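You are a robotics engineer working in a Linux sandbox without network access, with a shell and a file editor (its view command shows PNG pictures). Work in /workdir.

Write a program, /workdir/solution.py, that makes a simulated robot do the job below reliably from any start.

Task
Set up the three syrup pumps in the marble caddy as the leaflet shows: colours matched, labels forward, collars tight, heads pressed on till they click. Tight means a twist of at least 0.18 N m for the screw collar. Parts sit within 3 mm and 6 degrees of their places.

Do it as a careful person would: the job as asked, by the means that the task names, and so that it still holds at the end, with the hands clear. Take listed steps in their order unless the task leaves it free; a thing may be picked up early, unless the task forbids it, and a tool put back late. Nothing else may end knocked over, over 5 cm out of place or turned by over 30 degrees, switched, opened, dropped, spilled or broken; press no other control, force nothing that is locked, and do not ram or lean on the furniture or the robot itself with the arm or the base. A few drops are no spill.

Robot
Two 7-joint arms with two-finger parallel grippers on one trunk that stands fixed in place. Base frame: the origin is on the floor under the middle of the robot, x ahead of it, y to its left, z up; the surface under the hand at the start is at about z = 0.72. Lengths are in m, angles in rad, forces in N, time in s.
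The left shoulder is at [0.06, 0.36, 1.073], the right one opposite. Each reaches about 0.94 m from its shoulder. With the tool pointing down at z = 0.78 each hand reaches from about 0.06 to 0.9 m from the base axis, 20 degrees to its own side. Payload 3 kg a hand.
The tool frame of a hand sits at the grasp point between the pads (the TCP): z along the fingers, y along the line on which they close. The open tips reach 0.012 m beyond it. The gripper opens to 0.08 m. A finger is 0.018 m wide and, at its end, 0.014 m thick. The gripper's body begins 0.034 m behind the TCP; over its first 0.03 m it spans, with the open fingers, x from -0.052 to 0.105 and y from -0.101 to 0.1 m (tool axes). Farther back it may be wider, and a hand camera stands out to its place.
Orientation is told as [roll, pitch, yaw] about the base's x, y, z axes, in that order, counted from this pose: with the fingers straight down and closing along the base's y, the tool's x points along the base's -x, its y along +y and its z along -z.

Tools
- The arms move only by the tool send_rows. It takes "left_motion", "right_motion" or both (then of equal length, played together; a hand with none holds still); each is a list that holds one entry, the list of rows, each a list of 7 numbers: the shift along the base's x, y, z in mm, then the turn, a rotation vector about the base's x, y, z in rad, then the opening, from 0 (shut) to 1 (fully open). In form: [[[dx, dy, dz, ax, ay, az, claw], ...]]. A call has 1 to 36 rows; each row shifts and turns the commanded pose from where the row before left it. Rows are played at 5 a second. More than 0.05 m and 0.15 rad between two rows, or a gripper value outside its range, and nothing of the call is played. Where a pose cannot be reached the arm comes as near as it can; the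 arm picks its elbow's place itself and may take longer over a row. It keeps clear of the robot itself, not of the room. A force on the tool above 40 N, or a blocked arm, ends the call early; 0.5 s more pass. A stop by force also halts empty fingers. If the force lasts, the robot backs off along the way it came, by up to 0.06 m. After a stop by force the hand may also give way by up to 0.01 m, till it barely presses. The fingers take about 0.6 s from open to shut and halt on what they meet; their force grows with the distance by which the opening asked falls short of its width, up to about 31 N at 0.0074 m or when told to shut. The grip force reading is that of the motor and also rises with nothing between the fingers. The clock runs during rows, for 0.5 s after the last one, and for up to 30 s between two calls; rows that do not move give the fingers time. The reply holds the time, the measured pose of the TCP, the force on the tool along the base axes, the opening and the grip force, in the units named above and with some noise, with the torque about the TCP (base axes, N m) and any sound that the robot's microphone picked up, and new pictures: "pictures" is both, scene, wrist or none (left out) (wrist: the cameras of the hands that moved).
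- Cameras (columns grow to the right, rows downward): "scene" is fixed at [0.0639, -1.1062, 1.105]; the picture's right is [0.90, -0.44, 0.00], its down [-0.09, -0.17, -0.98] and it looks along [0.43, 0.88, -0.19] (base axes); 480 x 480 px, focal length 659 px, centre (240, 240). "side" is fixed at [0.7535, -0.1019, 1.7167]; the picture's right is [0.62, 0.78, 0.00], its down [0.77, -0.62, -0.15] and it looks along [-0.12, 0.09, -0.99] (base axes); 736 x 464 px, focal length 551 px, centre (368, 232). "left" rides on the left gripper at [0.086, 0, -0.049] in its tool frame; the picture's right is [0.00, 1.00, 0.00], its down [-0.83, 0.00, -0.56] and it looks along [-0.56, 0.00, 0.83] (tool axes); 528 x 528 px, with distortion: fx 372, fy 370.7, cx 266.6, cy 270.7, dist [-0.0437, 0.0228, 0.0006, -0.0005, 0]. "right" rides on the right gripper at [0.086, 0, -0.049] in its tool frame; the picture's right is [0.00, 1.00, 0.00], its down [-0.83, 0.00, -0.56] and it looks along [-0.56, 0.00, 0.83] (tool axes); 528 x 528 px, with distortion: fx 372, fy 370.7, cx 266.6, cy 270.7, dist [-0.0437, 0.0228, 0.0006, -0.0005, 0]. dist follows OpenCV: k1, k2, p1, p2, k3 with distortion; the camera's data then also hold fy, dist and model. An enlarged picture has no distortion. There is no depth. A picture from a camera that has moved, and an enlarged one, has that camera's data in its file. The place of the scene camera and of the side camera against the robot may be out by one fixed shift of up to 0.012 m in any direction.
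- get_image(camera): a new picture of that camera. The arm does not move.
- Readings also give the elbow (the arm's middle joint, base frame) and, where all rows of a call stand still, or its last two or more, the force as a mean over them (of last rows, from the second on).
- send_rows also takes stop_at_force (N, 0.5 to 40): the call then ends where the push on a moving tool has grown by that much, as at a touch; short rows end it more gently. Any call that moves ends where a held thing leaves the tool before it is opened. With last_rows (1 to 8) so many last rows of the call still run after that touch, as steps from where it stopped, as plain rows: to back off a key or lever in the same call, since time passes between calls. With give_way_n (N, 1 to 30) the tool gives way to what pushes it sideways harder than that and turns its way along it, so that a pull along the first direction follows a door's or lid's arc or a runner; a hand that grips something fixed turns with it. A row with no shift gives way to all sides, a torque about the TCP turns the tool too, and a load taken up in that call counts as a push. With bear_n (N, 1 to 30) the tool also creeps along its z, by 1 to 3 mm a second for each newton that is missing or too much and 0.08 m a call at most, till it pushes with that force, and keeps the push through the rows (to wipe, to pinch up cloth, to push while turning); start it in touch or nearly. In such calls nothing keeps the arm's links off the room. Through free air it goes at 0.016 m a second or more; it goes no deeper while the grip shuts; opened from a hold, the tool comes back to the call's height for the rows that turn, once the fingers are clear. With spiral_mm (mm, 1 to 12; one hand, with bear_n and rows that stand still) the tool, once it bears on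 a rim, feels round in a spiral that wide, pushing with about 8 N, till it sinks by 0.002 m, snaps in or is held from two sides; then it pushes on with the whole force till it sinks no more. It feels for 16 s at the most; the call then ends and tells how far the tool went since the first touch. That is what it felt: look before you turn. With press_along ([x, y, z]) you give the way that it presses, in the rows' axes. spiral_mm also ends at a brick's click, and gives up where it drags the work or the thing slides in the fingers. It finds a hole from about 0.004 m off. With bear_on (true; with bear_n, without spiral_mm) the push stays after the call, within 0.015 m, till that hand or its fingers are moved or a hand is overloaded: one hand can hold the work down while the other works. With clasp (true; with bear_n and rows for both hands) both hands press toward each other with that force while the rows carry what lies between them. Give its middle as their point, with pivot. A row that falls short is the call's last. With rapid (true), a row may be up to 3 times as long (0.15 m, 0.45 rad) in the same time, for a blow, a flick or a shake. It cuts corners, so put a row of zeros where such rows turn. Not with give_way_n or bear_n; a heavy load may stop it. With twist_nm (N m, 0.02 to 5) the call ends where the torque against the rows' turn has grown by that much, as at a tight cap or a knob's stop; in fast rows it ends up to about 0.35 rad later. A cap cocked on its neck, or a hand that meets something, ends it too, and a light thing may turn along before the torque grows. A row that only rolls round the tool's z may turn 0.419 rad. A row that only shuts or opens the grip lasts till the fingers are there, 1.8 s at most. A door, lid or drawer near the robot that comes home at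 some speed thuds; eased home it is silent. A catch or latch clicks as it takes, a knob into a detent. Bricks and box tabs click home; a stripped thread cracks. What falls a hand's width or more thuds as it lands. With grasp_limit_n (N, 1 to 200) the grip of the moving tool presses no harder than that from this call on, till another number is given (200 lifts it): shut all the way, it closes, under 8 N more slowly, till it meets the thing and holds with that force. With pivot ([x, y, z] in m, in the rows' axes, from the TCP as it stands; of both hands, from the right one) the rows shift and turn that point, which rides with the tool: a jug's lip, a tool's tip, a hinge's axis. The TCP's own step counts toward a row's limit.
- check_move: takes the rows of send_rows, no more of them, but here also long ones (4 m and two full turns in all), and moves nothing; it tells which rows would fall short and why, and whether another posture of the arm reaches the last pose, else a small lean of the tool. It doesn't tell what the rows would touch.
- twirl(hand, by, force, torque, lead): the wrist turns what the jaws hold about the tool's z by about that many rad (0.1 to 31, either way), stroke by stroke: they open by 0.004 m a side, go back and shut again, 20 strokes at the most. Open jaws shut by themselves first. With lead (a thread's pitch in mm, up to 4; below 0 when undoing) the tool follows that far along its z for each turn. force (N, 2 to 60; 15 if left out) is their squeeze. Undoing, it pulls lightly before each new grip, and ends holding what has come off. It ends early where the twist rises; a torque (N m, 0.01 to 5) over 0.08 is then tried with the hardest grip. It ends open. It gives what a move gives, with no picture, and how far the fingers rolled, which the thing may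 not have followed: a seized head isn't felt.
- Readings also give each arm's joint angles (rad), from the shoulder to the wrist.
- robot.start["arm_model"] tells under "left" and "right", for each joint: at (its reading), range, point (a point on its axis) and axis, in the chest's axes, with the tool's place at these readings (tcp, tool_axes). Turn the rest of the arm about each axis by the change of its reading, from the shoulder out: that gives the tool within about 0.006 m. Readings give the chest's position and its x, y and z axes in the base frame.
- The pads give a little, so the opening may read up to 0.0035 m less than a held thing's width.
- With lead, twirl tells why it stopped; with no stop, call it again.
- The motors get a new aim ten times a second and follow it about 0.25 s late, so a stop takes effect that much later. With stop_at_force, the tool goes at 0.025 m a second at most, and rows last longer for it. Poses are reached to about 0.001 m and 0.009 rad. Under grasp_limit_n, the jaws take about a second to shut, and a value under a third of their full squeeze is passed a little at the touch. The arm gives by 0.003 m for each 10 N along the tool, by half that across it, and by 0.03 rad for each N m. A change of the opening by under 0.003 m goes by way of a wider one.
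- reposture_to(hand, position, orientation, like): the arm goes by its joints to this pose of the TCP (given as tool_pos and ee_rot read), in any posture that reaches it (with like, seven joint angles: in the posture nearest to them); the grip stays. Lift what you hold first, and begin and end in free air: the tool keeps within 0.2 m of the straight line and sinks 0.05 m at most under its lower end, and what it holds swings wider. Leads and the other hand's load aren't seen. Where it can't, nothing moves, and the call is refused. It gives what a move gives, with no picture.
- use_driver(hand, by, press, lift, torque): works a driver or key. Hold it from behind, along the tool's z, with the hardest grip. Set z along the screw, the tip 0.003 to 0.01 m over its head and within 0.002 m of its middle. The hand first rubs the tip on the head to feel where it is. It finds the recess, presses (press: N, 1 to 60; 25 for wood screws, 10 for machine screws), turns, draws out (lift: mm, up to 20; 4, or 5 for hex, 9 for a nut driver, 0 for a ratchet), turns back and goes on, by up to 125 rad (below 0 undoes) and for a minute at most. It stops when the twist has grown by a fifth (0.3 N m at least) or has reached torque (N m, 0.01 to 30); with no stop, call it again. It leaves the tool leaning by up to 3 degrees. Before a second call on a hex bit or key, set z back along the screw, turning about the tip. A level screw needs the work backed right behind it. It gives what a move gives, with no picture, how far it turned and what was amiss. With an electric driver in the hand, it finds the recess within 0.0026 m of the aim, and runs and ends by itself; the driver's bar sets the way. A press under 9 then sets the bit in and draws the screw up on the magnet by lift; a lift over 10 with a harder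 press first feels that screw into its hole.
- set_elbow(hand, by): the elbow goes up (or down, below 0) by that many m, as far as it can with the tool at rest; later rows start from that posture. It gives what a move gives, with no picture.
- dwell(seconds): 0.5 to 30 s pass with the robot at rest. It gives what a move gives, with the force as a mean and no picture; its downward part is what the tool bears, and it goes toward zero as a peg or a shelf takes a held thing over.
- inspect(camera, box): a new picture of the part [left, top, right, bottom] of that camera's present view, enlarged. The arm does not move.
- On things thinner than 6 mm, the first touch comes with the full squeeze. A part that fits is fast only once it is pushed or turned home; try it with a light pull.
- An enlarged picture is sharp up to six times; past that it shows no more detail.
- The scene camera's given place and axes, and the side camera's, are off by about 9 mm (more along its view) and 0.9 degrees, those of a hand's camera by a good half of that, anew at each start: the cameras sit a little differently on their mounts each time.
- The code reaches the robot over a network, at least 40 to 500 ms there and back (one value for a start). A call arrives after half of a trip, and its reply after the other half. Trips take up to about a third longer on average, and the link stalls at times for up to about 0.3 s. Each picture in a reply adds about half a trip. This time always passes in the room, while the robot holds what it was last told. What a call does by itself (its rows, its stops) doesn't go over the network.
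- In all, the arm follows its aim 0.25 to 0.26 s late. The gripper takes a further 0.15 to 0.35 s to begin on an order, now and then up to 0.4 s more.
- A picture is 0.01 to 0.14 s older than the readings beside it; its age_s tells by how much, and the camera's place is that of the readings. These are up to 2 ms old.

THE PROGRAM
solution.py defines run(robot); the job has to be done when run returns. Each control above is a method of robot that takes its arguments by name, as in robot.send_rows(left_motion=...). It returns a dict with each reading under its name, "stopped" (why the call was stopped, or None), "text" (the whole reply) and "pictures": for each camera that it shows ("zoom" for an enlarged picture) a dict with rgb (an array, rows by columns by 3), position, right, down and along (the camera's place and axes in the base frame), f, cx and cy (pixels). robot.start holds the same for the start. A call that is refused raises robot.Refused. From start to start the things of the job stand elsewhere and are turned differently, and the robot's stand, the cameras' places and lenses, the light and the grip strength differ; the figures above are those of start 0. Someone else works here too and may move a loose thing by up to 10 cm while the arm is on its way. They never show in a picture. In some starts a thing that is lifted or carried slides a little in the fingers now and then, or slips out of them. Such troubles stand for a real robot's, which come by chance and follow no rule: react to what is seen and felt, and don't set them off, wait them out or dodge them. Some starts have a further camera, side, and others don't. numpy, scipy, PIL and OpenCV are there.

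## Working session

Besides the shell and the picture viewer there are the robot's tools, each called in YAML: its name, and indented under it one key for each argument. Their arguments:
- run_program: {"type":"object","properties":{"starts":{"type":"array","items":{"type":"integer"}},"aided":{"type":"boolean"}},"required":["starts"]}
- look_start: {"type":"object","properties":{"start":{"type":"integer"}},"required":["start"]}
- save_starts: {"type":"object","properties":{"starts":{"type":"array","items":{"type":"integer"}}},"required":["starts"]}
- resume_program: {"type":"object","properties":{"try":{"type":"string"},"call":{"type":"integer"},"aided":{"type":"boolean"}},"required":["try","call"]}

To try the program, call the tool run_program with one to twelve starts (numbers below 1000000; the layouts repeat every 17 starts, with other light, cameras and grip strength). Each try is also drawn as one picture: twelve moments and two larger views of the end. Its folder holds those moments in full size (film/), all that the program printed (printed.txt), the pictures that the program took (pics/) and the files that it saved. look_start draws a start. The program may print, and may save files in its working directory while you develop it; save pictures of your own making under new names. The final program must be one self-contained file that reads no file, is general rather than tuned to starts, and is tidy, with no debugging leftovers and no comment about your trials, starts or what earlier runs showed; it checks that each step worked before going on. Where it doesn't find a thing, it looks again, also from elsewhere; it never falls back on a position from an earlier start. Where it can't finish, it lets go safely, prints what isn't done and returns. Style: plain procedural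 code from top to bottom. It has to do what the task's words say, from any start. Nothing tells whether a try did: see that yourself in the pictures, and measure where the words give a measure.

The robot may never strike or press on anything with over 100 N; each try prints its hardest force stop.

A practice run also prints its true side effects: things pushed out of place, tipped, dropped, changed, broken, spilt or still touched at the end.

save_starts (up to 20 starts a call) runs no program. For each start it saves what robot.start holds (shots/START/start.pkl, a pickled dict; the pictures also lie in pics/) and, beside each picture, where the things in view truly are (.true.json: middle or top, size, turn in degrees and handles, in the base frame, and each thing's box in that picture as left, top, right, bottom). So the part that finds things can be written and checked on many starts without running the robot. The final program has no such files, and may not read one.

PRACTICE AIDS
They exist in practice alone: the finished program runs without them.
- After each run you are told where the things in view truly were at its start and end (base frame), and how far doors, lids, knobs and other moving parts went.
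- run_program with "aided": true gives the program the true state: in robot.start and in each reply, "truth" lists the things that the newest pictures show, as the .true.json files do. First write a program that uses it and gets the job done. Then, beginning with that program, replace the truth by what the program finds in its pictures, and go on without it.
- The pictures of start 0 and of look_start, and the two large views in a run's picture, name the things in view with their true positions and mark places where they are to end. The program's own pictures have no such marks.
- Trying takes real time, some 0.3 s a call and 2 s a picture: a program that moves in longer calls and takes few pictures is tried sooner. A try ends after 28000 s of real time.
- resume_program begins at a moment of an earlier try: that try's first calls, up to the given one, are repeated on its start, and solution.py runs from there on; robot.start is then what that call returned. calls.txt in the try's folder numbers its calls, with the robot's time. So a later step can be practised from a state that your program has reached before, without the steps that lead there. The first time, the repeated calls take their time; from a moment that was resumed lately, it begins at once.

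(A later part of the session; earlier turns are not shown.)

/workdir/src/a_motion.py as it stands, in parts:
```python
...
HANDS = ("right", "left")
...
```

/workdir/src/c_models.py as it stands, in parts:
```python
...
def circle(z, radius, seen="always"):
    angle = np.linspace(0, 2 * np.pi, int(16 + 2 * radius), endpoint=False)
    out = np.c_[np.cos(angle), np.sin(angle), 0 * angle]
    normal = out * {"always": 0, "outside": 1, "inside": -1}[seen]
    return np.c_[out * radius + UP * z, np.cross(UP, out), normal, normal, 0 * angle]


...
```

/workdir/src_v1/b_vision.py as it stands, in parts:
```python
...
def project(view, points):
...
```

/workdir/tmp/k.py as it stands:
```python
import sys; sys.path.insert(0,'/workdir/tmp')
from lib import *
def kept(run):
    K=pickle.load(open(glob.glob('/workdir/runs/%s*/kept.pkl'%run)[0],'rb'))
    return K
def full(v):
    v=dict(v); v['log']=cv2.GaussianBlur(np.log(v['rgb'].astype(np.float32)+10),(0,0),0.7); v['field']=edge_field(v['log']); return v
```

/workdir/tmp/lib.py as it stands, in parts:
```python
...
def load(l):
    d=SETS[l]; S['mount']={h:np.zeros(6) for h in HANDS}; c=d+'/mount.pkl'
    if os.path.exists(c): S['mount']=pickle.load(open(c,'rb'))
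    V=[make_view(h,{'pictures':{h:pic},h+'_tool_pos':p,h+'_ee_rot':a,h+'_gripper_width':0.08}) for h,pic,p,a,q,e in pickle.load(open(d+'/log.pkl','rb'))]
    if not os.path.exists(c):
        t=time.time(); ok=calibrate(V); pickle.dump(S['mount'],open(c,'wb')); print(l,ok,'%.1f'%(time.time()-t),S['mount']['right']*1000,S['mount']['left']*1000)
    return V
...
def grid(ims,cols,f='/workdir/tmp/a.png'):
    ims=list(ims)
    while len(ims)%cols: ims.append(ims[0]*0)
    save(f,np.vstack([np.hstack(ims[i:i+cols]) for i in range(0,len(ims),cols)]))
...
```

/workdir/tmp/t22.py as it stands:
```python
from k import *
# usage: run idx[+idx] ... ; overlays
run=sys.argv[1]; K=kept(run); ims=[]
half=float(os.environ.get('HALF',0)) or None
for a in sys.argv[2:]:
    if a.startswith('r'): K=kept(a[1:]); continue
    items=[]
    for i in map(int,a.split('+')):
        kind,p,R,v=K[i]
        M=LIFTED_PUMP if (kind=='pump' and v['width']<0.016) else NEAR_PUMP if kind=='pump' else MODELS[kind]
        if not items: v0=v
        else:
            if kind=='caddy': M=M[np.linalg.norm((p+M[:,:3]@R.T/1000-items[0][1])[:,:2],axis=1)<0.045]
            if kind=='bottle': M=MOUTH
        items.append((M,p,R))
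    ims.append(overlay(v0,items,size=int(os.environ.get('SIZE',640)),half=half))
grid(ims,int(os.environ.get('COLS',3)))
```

View /workdir/tmp/a.png

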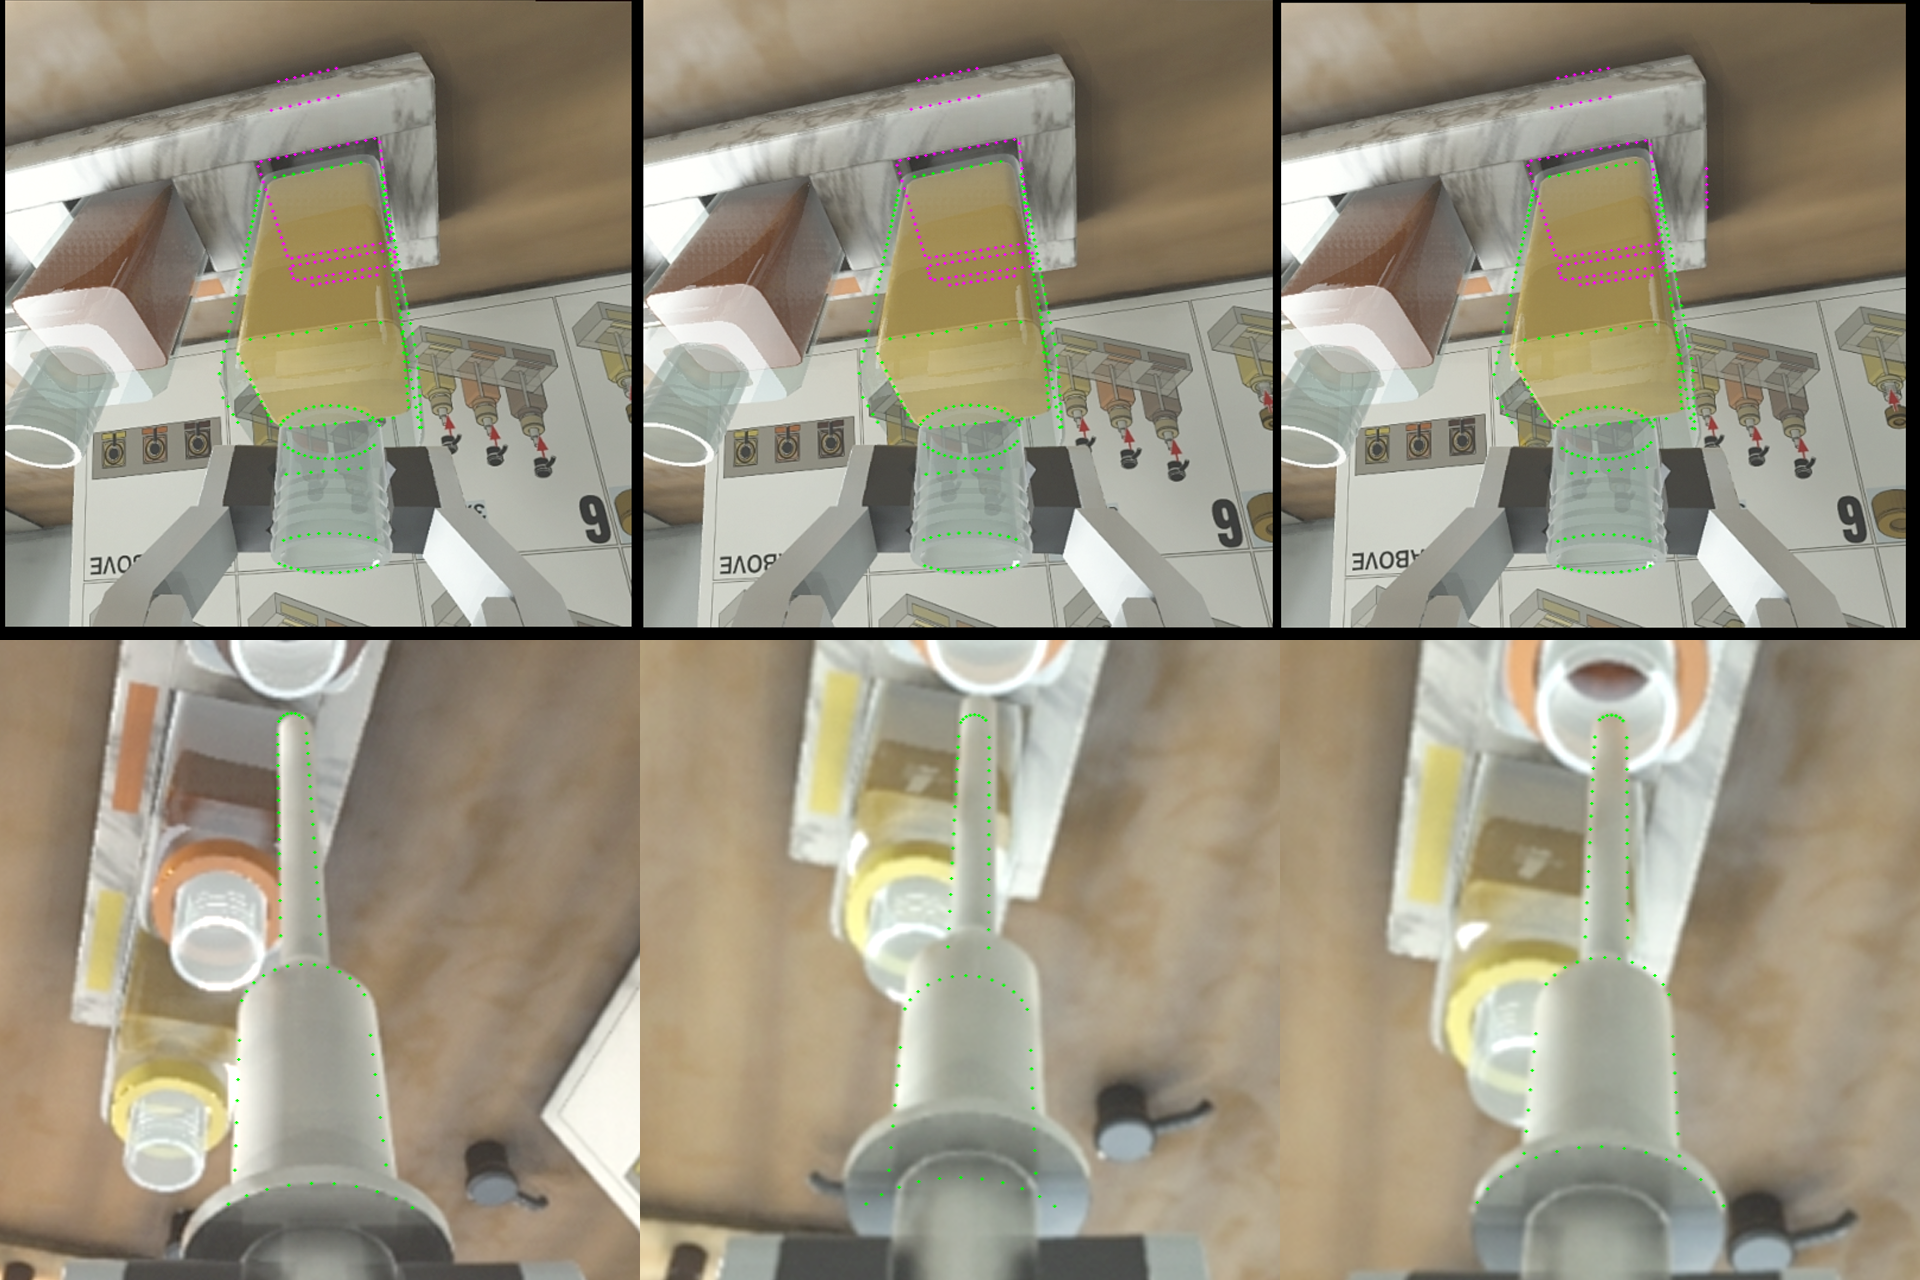

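```bash
cd /workdir && grep -B4 -A2 "left the tool" runs/019_start36/out.txt runs/019_start39/out.txt | cut -d- -f2- | cut -c1-190; sed -n '/^1428  414 transfer/,/scene/p' runs/019_start36/out.txt | grep -v travel | cut -c1-150;  sed -n '/^1274  391 transfer/,/scene/p' runs/019_start41/out.txt | grep -v travel | cut -c1-150; grep -h "insert" runs/019_start4[03]/out.txt | cut -c1-70 | tr '\n' ';' | sed 's/  */ /g; s/insert//g; s/\] \[[^;]*;/];/g'
```

```text
 645  175   confirm the chocolate ring 0.99 0.99 [0.436 0.101 0.72 ] shift [ 0.278 -0.665  0.   ] 0.0 #29
 651  176   confirm the chocolate ring 1.00 0.88 [0.437 0.101 0.72 ] shift [ 0.152 -0.012  0.   ] 0.0 #30
 656  178   down True [-0.205  0.468 -1.06 ]
 659  179   shut 0.0368 40.1
runs/019_start36/out.txt: 668  182     reply: stopped in row 8 (left hand): the held thing left the tool; the commanded pose is now the measured one thud
 668  182 TROUBLE the left hand met something on its way
 671  183   scene 0.0001 (array([0.591, 0.162, 0.909]), array([-0.005,  0.   , -1.14 ])) #31
-
 272   69   confirm the caramel bottle 1.03 1.03 [0.474 0.17  0.719] shift [-0.388  0.123  0.   ] 1.4 #4
 278   70   confirm the caramel bottle 1.11 1.00 [0.473 0.17  0.719] shift [-0.206 -0.157  0.   ] 0.5 #5
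 287   74   down False [-0.718 -0.178  0.217]
 289   75   shut 0.0249 27.2
runs/019_start39/out.txt: 295   78     reply: stopped in row 1 (left hand): the held thing left the tool; the commanded pose is now the measured one None
 295   78 TROUBLE the left hand met something on its way
 297   79   scene 0.0 (array([0.473, 0.17 , 0.911]), array([-0.009, -0.004, -0.265])) #6
1428  414 transfer a collar [ 0.458 -0.109  0.72 ] {'cost': -0.37, 'hand': 'left', 'pitch': 0.0, 'grip': 'collar', 'pick_yaw': 4.54, 'place_yaw': 5.32
1444  416   confirm a collar 1.38 1.38 [ 0.458 -0.11   0.72 ] shift [ 0.141 -0.69   0.   ] 0.0 #74
1450  417   confirm a collar 1.39 1.25 [ 0.458 -0.11   0.72 ] shift [-0.099 -0.054  0.   ] 0.0 #75
1457  420   down False [0.046 0.389 0.24 ]
1460  421   shut 0.0338 39.5
1470  424   hold 0.85 1.26 [-3.177  0.802  0.    -0.092  0.   ] [-1.562  0.687 -1.611 -0.983  0.   ] 0.0337 #76
1470  424   confirm the vanilla pump 0.83 0.83 [0.655 0.016 0.746] shift [0.154 0.506 0.   ] 0.0 #77
1474  425   hold 1.22 1.27 [-0.028 -0.228  0.003  0.108  0.   ] [ 0.915 -0.302 -0.687  0.146  0.   ] 0.0337 #78
1474  425   confirm the vanilla pump 0.91 0.94 [0.655 0.016 0.746] shift [ 0.184 -0.265  0.   ] 0.0 #79
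1485  429   insert (0, 0) left 12.7 [-0.183 -0.138] [-0.4, -0.5, 1.2] [0.01, 0.02, -0.02]
1489  430     reply: stopped in row 3 (left hand): it sank and bears again, or is held from two sides; the commanded pose is now the measured one None
1489  430   insert (0, 0) left 7.0 [-0.101  0.685] [0.4, 0.7, -0.2] [0.04, 0.0, 0.02]
1514  433   hold 1.27 1.29 [-0.079 -0.107 -0.002 -0.053 -0.   ] [ 0.439 -0.181 -0.19  -0.674 -0.   ] 0.0337 #80
1514  433   confirm the vanilla pump 0.70 0.37 [0.655 0.016 0.746] shift [-0.031 -0.118  0.   ] 0.0 #81
1514  433 TROUBLE the vanilla pump isn't where it was
1517  434   scene 0.0337 (array([0.655, 0.013, 0.919]), array([-0.001,  0.021, -0.958])) #82
1274  391 transfer a collar [ 0.411 -0.034  0.721] {'cost': -0.39, 'hand': 'left', 'pitch': 0.0, 'grip': 'collar', 'pick_yaw': 4.63, 'place_yaw': 5.24
1290  393   confirm a collar 1.35 1.35 [ 0.412 -0.034  0.721] shift [0.95  0.281 0.   ] 0.0 #77
1296  394   confirm a collar 1.32 1.20 [ 0.412 -0.033  0.721] shift [-0.045  0.5    0.   ] 0.0 #78
1302  397   down False [0.053 0.034 0.154]
1305  398   shut 0.0342 35.5
1316  401   hold 1.22 1.27 [-0.158  0.059 -0.     0.181  0.   ] [-0.29   0.068  0.052  0.673 -0.   ] 0.0342 #79
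1316  401   confirm the caramel pump 0.82 0.82 [ 0.676 -0.023  0.747] shift [-0.02  -0.233  0.   ] 0.0 #80
1320  402   hold 1.16 1.19 [-0.137  0.021  0.     0.147  0.   ] [-0.229 -0.005  0.072  0.928  0.   ] 0.0342 #81
1320  402   confirm the caramel pump 0.84 0.77 [ 0.676 -0.023  0.747] shift [0.101 0.044 0.   ] 0.0 #82
1347  415   insert (0, 0) left 5.3 [-0.391  0.159] [0.2, -0.4, 0.8] [0.02, 0.01, 0.0]
1371  418   hold 1.06 1.20 [ 0.997  0.131  0.     0.12  -0.   ] [-0.286  0.16   1.183  1.001 -0.   ] 0.0342 #83
1371  418   confirm the caramel pump 0.76 0.77 [ 0.674 -0.021  0.747] shift [-1.255  1.502  0.   ] 0.0 #84
1390  426   insert (0, 0) left 5.4 [0.295 0.155] [0.3, -1.0, 0.2] [0.0, 0.01, -0.01]
1415  429   hold 0.98 1.21 [ 2.062  0.098 -0.003  0.185 -0.   ] [-0.759  0.064  1.926  0.865 -0.   ] 0.034 #85
1415  429   confirm the caramel pump 0.53 0.21 [ 0.674 -0.021  0.747] shift [-0.04  -0.014  0.   ] 0.0 #86
1415  429 TROUBLE the caramel pump isn't where it was
1418  430   scene 0.034 (array([ 0.673, -0.021,  0.919]), array([ 0.002, -0.005, -1.046])) #87
 417 113  (0, 0) left 0.3 [0.076 0.064]; 500 138  (0, 0) left 24.3 [-0.417 0.117]; 520 147  (0, 0) left 24.1 [0.797 0.876]; 535 154  (1, 0) left 22.3 [ 0.459 -0.83 ]; 554 163  (-1, 0) left 23.1 [0.195 0.092]; 568 169  (0, 1) left 22.4 [ 1.031 -0.87 ]; 583 176  (0, -1) left 23.3 [-0.125 -1.088]; 610 189  (2, 0) left 1.0 [ 0.666 -1.897]; 706 220  (0, 0) left 0.2 [-0.651 0.611]; 791 247  (0, 0) left 0.1 [0.253 0.01 ]; 866 274  (0, 0) left 0.0 [0.265 1.122]; 940 299  (0, 0) left -0.0 [0.386 0.224];1048 334  (0, 0) left 0.2 [0.282 0.37 ];1139 368  (0, 0) left 0.3 [-0.897 -0.74 ];1228 403  (0, 0) left 0.4 [0.104 0.259];1299 423  (0, 0) left 10.0 [-0.288 0.026];1304 424  (0, 0) left -0.3 [-0.459 0.176];1515 491  (0, 0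) left 0.1 [ 0.165 -0.298]; (hand, pocket, yaw); File "solution.py", line 1216, in ; 462 123  (0, 0) left 20.6 [ 0.5 -0.092]; 483 133  (0, 0) left 19.9 [ 0.385 -0.726]; 501 142  (1, 0) left 20.0 [ 0.773 -0.616]; 548 167  (-1, 0) left 17.9 [0.156 0.106]; 570 177  (0, 1) left 20.9 [1.146 1.49 ]; 586 184  (0, -1) left 20.8 [-0.768 -0.436]; 613 198  (2, 0) left -2.1 [ 0.528 -1.443]; 678 218  (0, 0) left 22.3 [ 0.056 -0.142]; 692 225  (0, 0) left 22.5 [0.122 0.149]; 722 241  (1, 0) left -1.2 [-0.658 0.842]; 802 266  (0, 0) left 21.3 [-0.503 -0.335]; 821 275  (0, 0) left 21.3 [-0.841 0.171]; 836 282  (1, 0) left 20.6 [-1.426 0.588]; 852 289  (-1, 0) left 22.4 [ 1.513 -0.636]; 865 296  (0, 1) left 21.5 [-0.351 -0.53 ]; 882 304  (0, -1) left 21.6 [-0.366 1.178]; 910 319  (2, 0) left -1.1 [-2.345 0.54 ]; 994 346  (0, 0) left 0.2 [-0.116 0.344];1072 373  (0, 0) left -0.0 [0.397 0.114];1145 400  (0, 0) left 0.4 [ 0.22 -0.163];1247 437  (0, 0) left 0.0 [ 0.38 -0.383];1335 471  (0, 0) left -0.3 [ 1.005 -0.042];1420 504  (0, 0) left -0.1 [ 0.096 -0.126];1496 526  (0, 0) left 10.3 [-0.22 -0.145];1500 527  (0, 0) left -0.4 [-0.4 -0.194]; (hand, pocket, yaw); File "solution.py", line 1216, in ;
```

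```bash
cd /workdir && for s in 36 37 38 39 40 41 43; do echo == $s; awk '/transfer/{k=$4" "$5" "$6; first=1} /  hold/{if(first){print k, $0}; first=0}' runs/019_start$s/out.txt | sed 's/  */ /g; s/the [a-z]* //; s/^a //; s/\[ *0\.[0-9]* //' | cut -c1-130; done
```

```text
== 36
bottle 255 62 hold 0.79 0.77 [ 1.134 0.593 0. -0.07 -0.199] [ 1.028 -0.041 -0.692 0.522 4.194] 0.0243 #2
collar 341 82 hold 1.20 1.37 [-0.053 -0.093 -0. 0.028 0. ] [-1.099 -0.162 1.007 -0.383 0. ] 0.0339 #6
bottle 418 100 hold 0.85 0.89 [ 1.415 0.211 -0.001 0.209 -0.431] 0.233 0.202 0.739 -1.029] 0.0241 #10
bottle 503 127 hold 0.99 0.98 0.029 0.007 0.469 0.002] [ 0.038 -0.07 0.15 0.614 0.123] 0.0245 #17
bottle 591 158 hold 0.94 0.99 0.41 0.004 0.377 0.251] [-0.504 0.347 0.303 0.644 0.855] 0.0246 #24
ring 940 242 hold 1.32 1.30 [ 1.034 0.512 -0. -0.025 0. ] 0.42 0.269 0.05 0. ] 0.0368 #34
ring 1022 267 hold 0.30 1.14 [-1.517 0.694 -0. -0.06 -0. ] 0.028 -3.673 0.344 -0. ] 0.0364 #41
ring 1106 296 hold 0.25 1.19 [-0.61 1.048 -0. 0.043 0. ] 0.309 -4.338 0.212 -0. ] 0.0361 #48
pump 1190 325 hold 0.83 0.68 [ 0.653 0.039 0. -0.156 0. ] [-22.042 0.264 3.296 9.223 0. ] 0.0131 #55
pump 1282 358 hold 1.02 0.95 [-0.581 -0.161 0.001 0.082 -0. ] [-15.824 0.16 9.725 5.268 0. ] 0.0126 #62
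pump 1375 392 hold 1.04 0.95 [-0.298 -0.135 0. 0.042 -0. ] [-14.444 0.004 7.903 5.447 -0. ] 0.0129 #69
collar [ 1470 424 hold 0.85 1.26 [-3.177 0.802 0. -0.092 0. ] [-1.562 0.687 -1.611 -0.983 0. ] 0.0337 #76
== 37
bottle 216 57 hold 0.93 0.95 [-0.233 -0.372 -0.001 0.461 -0.62 ] [-1.194 -0.442 -0.155 1.073 -0.555] 0.0249 #2
bottle 307 79 hold 0.63 0.68 [ 2.031 -0.337 -0. 0.007 0.173] [ 5.145 -0.08 -0.626 -1.042 -1.493] 0.0249 #6
bottle 460 132 hold 0.70 0.72 [ 1.672 -0.165 0.001 -0.33 -0.214] [ 2.222 -0.256 -0.079 -0.62 -0.396] 0.0245 #17
bottle 937 271 hold 0.73 0.70 0.754 0.003 -0.328 0.37 ] [ 2.314 0.014 -0.337 -0.926 -3.216] 0.0243 #40
bottle 1036 300 hold 0.65 0.83 0.732 0. 0.107 0.377] [ 4.362 0.423 -2.11 -0.586 -1.62 ] 0.0248 #47
bottle 1540 452 hold 0.67 0.80 0.879 0.001 0.179 0.343] [ 4.806 0.608 -2.305 -0.613 -1.565] 0.025 #70
== 38
bottle 233 60 hold 0.84 1.00 [-0.055 -0.867 0.007 0.291 -0.241] [-0.825 -0.962 0.447 0.507 0.502] 0.0244 #2
head [ 339 80 hold 1.18 1.19 [-0.242 -0.283 0. -0.024 -1.305] [-0.669 -0.454 0.242 0.273 -2.066] 0.0245 #7
bottle 404 97 hold 0.88 0.89 [-0.427 -0.39 0.001 0.22 1.289] [-1.251 -0.285 -0.178 0.754 1.194] 0.0242 #11
bottle 481 123 hold 0.81 0.86 [-0.891 -0.295 -0.001 0.369 -0.351] [-1.318 -0.303 -0.641 1.086 0.35 ] 0.0246 #18
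bottle 576 152 hold 0.78 0.92 [ 1.054 -0.275 -0. 0.047 0.072] -0.118 0.289 0.63 -1.012] 0.0246 #25
ring 659 177 hold 1.23 1.23 -0.325 0.001 0.091 -0. ] [-0.13 -0.318 0.62 0.462 -0. ] 0.0373 #32
ring 737 205 hold 1.11 1.10 -0.32 0. 0.072 -0. ] [ 0.063 -0.229 0.284 0.777 0. ] 0.0368 #39
ring 827 232 hold 1.26 1.27 -0.34 -0. -0.005 0. ] [ 0.357 -0.177 -0.071 -0.085 -0. ] 0.0369 #46
pump 914 260 hold 0.92 1.10 [-0.78 -0.736 -0.001 0.121 0. ] [-2.807 -0.591 4.841 -1.51 0. ] 0.0129 #53
pump 1582 483 hold 0.96 1.01 [-0.816 -0.174 0. 0.025 0. ] [-5.972 -0.835 7.864 -0.452 0. ] 0.0131 #76
== 39
collar [ 229 61 hold 1.18 1.31 0.252 0. -0.106 0. ] [-0.718 0.279 1.393 0.157 0. ] 0.0343 #2
bottle 556 138 hold 0.68 0.81 [-1.351 0.975 -0. 0.147 -0.195] [-1.304 0.664 -1.963 1.264 0.665] 0.0246 #9
bottle 640 168 hold 0.72 0.78 [ 2.058 0.725 0.003 -0.257 -0.269] [ 1.479 0.328 0.702 -0.629 0.01 ] 0.025 #16
bottle 750 210 hold 0.60 0.88 [-0.218 0.198 -0.002 0.144 0.337] [-1.494 0.293 -1.642 1.258 0.146] 0.0244 #27
ring 855 248 hold 1.24 1.24 0.909 0.001 -0.116 -0. ] [-0.573 0.811 0.923 0.478 0. ] 0.0371 #34
ring 924 274 hold 1.12 1.13 0.67 0. 0.012 0. ] [-0.482 0.703 0.64 0.408 0. ] 0.0371 #41
ring 990 297 hold 1.16 1.15 [ 1.53 1.068 0. -0.076 -0. ] [1.205 1.049 0.284 0.081 0. ] 0.0368 #48
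pump 1076 327 hold 0.92 0.93 [-1.296 0.453 -0. 0.185 -0. ] [-1.48 0.427 -1.241 0.835 0. ] 0.0133 #55
pump 1161 361 hold 0.48 1.04 [-0.071 0.581 0. 0.003 0. ] [-3.22 1.374 -0.603 -1.793 0. ] 0.0128 #62
== 40
collar [ 235 61 hold 1.29 1.33 0.658 -0. -0.011 0. ] [-0.563 0.685 0.591 0.061 0. ] 0.0341 #2
head [ 312 79 hold 1.21 1.20 1.066 -0.001 0.19 -0.23 ] [-0.066 0.74 0.735 1.394 0.193] 0.0248 #6
bottle 380 96 hold 0.97 0.98 [-1.366 0.563 0.005 0.369 -0.496] [-1.604 0.555 0.182 0.464 -1.167] 0.0246 #10
bottle 481 130 hold 0.73 0.89 [ 1.312 0.119 0.001 -0.201 -0.482] [ 1.288 -0.092 0.647 -0.742 -1.683] 0.0247 #17
bottle 679 207 hold 0.65 0.58 [-0.346 -1.07 -0.003 0.294 -0.67 ] [ 1.222 -1.058 -2.682 0.374 -6.89 ] 0.0248 #36
ring 764 234 hold 1.25 1.23 -0.152 0.001 -0.109 0. ] [-0.556 -0.152 0.874 0.328 -0. ] 0.037 #43
ring 837 260 hold 1.06 1.07 -0.152 -0. -0.034 0. ] [-0.323 -0.122 0.502 0.288 -0. ] 0.0368 #50
ring 911 285 hold 0.96 0.95 -0.167 0.001 -0.079 0. ] [-0.026 -0.264 0.541 -0.005 0. ] 0.0372 #57
pump 1004 314 hold 0.91 0.89 [-0.07 -0.152 -0. 0.2 -0. ] [-6.566 -0.525 3.369 2.476 0. ] 0.0131 #64
pump 1095 348 hold 1.10 0.97 [-1.002 -0.588 0. 0.32 -0. ] [-10.774 -0.465 5.354 3.276 0. ] 0.0134 #71
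pump 1185 382 hold 0.87 0.98 [-1.478 -0.698 -0.001 0.533 0. ] [-15.452 -0.283 7.001 3.256 -0. ] 0.0129 #78
collar [ 1284 417 hold 1.24 1.30 -0.224 -0.001 -0.128 -0. ] [-0.86 -0.236 0.569 -0.133 0. ] 0.0341 #85
collar 1491 480 hold 1.06 1.12 [ 0.418 -0.402 -0. 0.014 -0. ] [-0.945 -0.34 0.78 0.188 -0. ] 0.034 #94
collar [ 1709 549 hold 1.14 1.31 [-0.382 -0.115 0.002 -0.321 -0. ] [-2.006 -0.078 0.958 -0.418 0. ] 0.034 #103
== 41
collar 216 57 hold 1.31 1.31 [-0.569 -0.491 0. 0.072 0. ] [-0.024 -0.376 -0.5 -0.176 -0. ] 0.0342 #2
ring 305 77 hold 1.15 1.16 [-0.238 0.005 -0.003 0.274 0. ] 0.053 -0.366 1.166 0. ] 0.0369 #6
head [ 391 96 hold 0.82 0.86 0.933 -0. 0.002 0.078] [ 1.834 0.908 -0.273 -2.101 1.306] 0.0244 #10
bottle 451 113 hold 0.66 0.75 [-0.091 1.294 0.001 -0.089 -0.174] [ 2.155 1.25 -0.99 -0.92 0.529] 0.0249 #14
bottle 540 140 hold 0.56 0.67 [-0.616 -0.528 0. 0.055 0.84 ] [ 2.836 -0.181 -1.493 -1.099 0.869] 0.0246 #21
bottle 689 196 hold 0.75 0.78 [-0.264 -0.154 0. 0.063 0.429] [ 3.078 0.111 -0.549 -1.402 0.863] 0.0247 #30
ring 781 223 hold 1.17 1.17 1.258 -0. 0.29 0. ] [ 0.352 1.212 -0.192 0.571 -0. ] 0.0369 #37
ring 857 249 hold 0.96 0.98 1.334 0.002 0.303 0. ] [ 1.616 1.3 -0.64 0.55 -0. ] 0.0365 #44
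ring 933 273 hold 1.08 1.12 [-0.073 1.338 -0.001 0.176 -0. ] 1.346 -0.634 0.319 0. ] 0.0365 #51
pump 1032 302 hold 1.04 1.04 [-0.041 0.001 0.002 -0.288 -0. ] [ 0.91 -0.161 -1.348 -0.019 -0. ] 0.0132 #58
pump 1128 335 hold 1.07 1.09 [ 0.176 0.579 0.001 -0.202 0. ] [ 0.997 0.517 -0.356 -0.541 0. ] 0.0133 #65
pump 1218 367 hold 1.14 1.14 [ 0.121 0.285 0.001 -0.153 0. ] [ 0.011 0.211 0.691 -0.431 0. ] 0.0129 #72
collar [ 1316 401 hold 1.22 1.27 [-0.158 0.059 -0. 0.181 0. ] [-0.29 0.068 0.052 0.673 -0. ] 0.0342 #79
collar [ 1715 495 hold 1.23 1.26 [-0.432 0.476 0.001 0.223 0. ] [-0.677 0.424 0.163 0.884 -0. ] 0.034 #92
== 43
bottle 220 60 hold 0.67 0.79 -0.039 0. -0.11 0.368] [ 3.37 0.136 -1.617 -0.755 -0.887] 0.0248 #2
bottle 295 78 hold 0.80 0.90 [-0.666 -0.416 -0. -0.059 0.237] [-0.562 -0.448 -1.519 0.879 -0.688] 0.0245 #6
ring 374 97 hold 1.02 1.08 [ 1.367 0.145 0. 0.09 -0. ] [ 1.977 0.066 -0.916 1.033 0. ] 0.0372 #10
bottle 445 115 hold 0.64 0.78 -0.746 0. 0.03 -0.131] [ 4.036 -0.416 -2.46 -0.887 -0.583] 0.0239 #14
bottle 665 213 hold 0.59 0.72 -0.142 0. -0.012 0.007] [ 3.244 -0.211 -1.499 -0.807 -0.587] 0.0247 #33
bottle 782 257 hold 0.50 0.71 0.604 -0. -0.073 -0.012] [ 3.718 0.545 -1.277 -0.876 -0.676] 0.0249 #44
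ring 967 333 hold 1.14 1.20 -0.092 0. 0.338 -0. ] [ 0.775 -0.152 -0.406 0.747 -0. ] 0.0369 #63
ring 1040 357 hold 1.18 1.23 [-0.126 -0.15 0.001 0.146 0. ] -0.151 -0.497 0.625 0. ] 0.037 #70
ring 1118 386 hold 0.81 0.91 -0.512 0.002 0.293 -0. ] [ 1.516 -0.514 -0.639 0.491 0. ] 0.0374 #77
pump 1201 415 hold 1.15 1.16 [-0.162 0.347 0. -0.149 0. ] [-0.033 0.376 0.262 -0.34 0. ] 0.0129 #84
pump 1294 452 hold 1.23 1.23 [-0.08 -0.274 -0. -0.225 -0. ] [ 0.02 -0.26 0.442 -0.522 -0. ] 0.0129 #91
pump 1380 485 hold 1.14 1.14 [-0.176 0.226 0.002 -0.362 0. ] [ 0.44 0.125 -0.681 -0.359 -0. ] 0.0128 #98
collar [ 1478 519 hold 1.22 1.24 [-0.503 -0.588 0. 0.085 -0. ] -0.588 -0.501 0.159 -0. ] 0.0339 #105
collar [ 1696 585 hold 1.20 1.23 [-0.433 -0.086 -0. 0.028 0. ] -0.212 -0.422 0.065 0. ] 0.034 #114
```

```bash
cd /workdir/tmp && SIZE=480 COLS=4 python t22.py 019_start41 80 81+82 83+84 85+86 r019_start36 76 77 78+79 80+81; sed -n '/^1648  485 transfer/,$p' ../runs/019_start41/out.txt | grep -v travel | cut -c1-150 | head -12
```

```text
1648  485 transfer a collar [ 0.412 -0.033  0.721] {'cost': -0.39, 'hand': 'left', 'pitch': 0.0, 'grip': 'collar', 'pick_yaw': 4.63, 'place_yaw': 5.24
1689  487   confirm a collar 1.37 1.37 [ 0.412 -0.034  0.721] shift [ 0.325 -0.47   0.   ] 0.0 #90
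1694  488   confirm a collar 1.26 1.06 [ 0.412 -0.033  0.721] shift [-0.025  0.359  0.   ] 0.0 #91
1702  491   down False [-0.231 -0.302 -1.046]
1704  492   shut 0.034 35.4
1715  495   hold 1.23 1.26 [-0.432  0.476  0.001  0.223  0.   ] [-0.677  0.424  0.163  0.884 -0.   ] 0.034 #92
1715  495   confirm the caramel pump 0.84 0.84 [ 0.678 -0.022  0.747] shift [ 3.169 -0.224  0.   ] 0.0 #93
1720  496   hold 1.19 1.21 [-0.661 -0.375  0.003  0.247  0.   ] [-0.257 -0.305 -0.451  0.72  -0.   ] 0.034 #94
1720  496   confirm the caramel pump 0.90 0.85 [ 0.678 -0.022  0.747] shift [-0.09   0.126  0.   ] 0.0 #95
1732  501   insert (0, 0) left 11.0 [ 0.044 -0.916] [0.2, -0.5, -0.2] [0.02, 0.01, -0.01]
1736  502     reply: stopped in row 3 (left hand): it sank and bears again, or is held from two sides; the commanded pose is now the measured one None
1736  502   insert (0, 0) left 0.2 [-0.373 -0.486] [-0.3, -0.1, 1.6] [-0.01, 0.05, 0.0]
```

View /workdir/tmp/a.png

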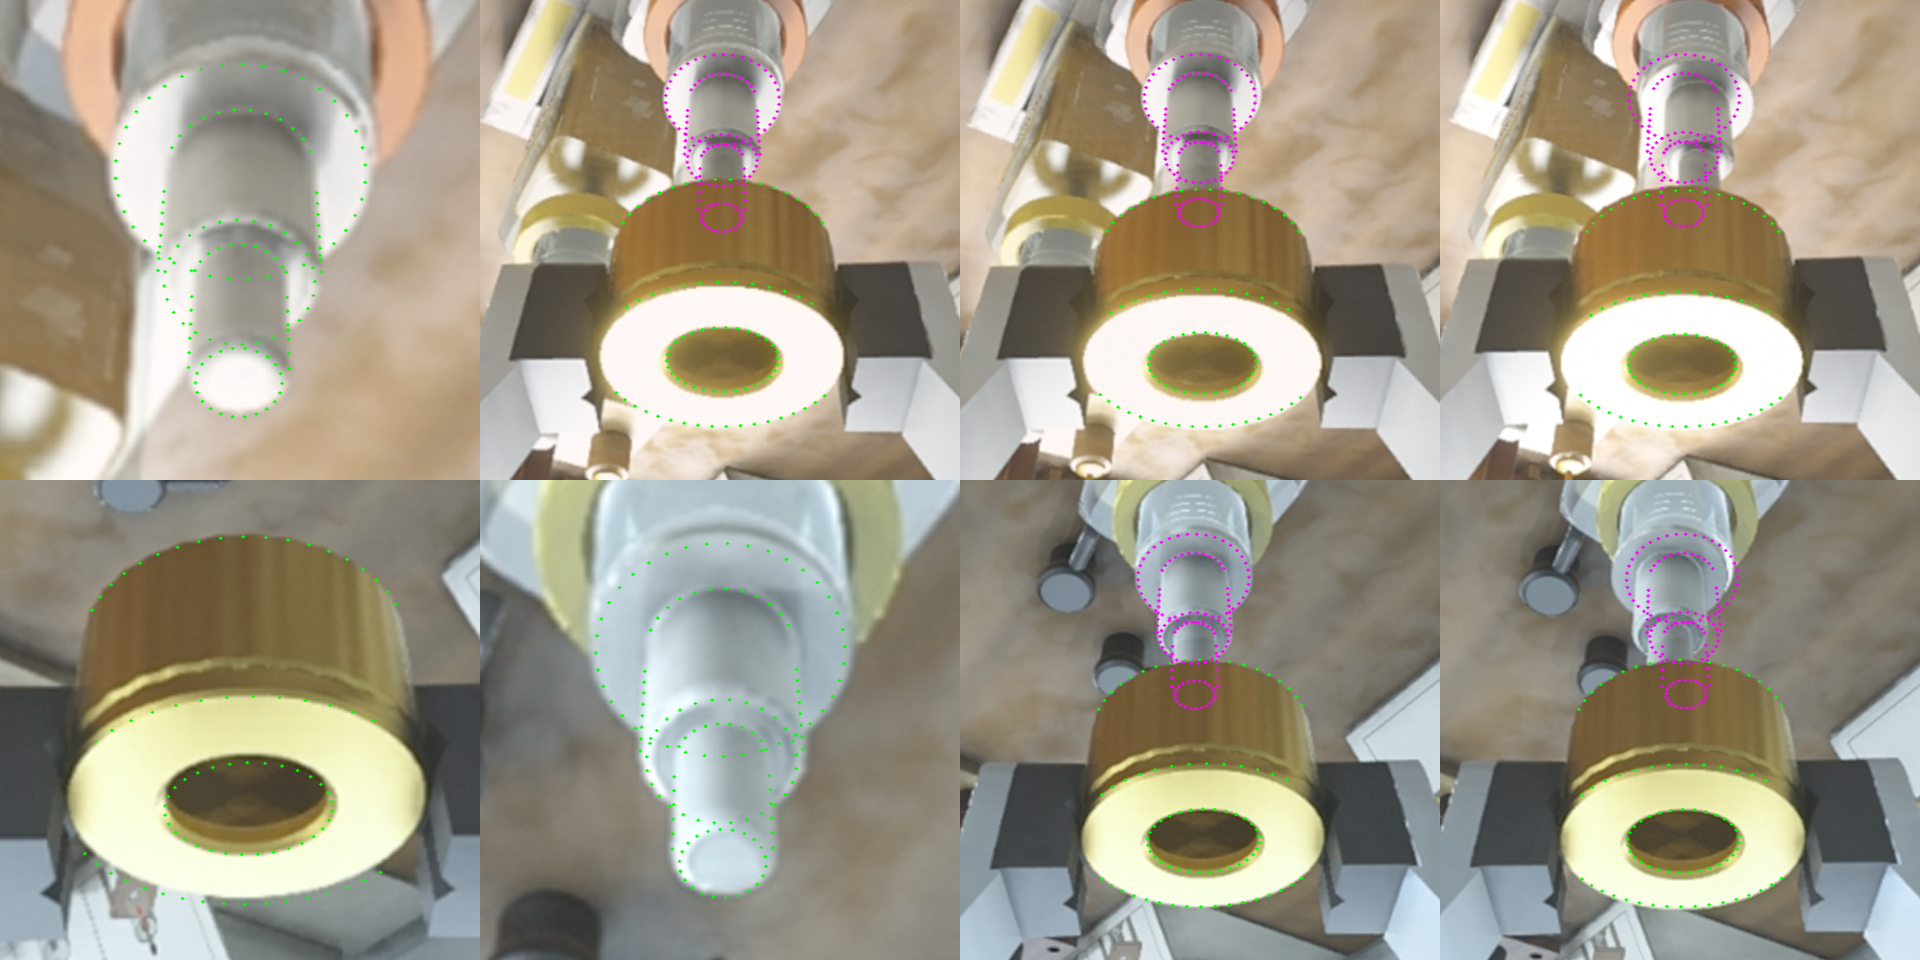

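```bash
cd /workdir && cat > tmp/t23.py <<'E'
from k import *
ims=[]
for l in (0,5):
    V=load(l)
    for h in HANDS[:1]:
        vs=[v for v in V if v['hand']==h]
        a=np.median([v['rgb'] for v in vs],0).astype(np.uint8)
        f=np.mean([v['field'] for v in vs],0); m=np.clip(np.hypot(f[...,0],f[...,1])*140,0,255).astype(np.uint8)
        a=np.clip(255*(a/200.)**0.6,0,255).astype(np.uint8)
        v=vs[0]; p,ax=v['tool']
        pts=project(v,p+np.array([[x,s*y,z] for s in (-1,1) for x in (-9,9) for y in (40,54) for z in (12,-8)])/1000@ax.T)
        for im in (a,np.dstack([m]*3)):
            z=cv2.resize(im[270:528,0:264],None,fx=3.6,fy=3.6,interpolation=cv2.INTER_CUBIC)
            for u in pts: cv2.circle(z,(int((u[0]+.5)*3.6),int((u[1]-270+.5)*3.6)),3,(0,255,0),-1)
            ims.append(z)
grid(ims,2)
E
cd tmp && python t23.py
```

```text
(no output)
```

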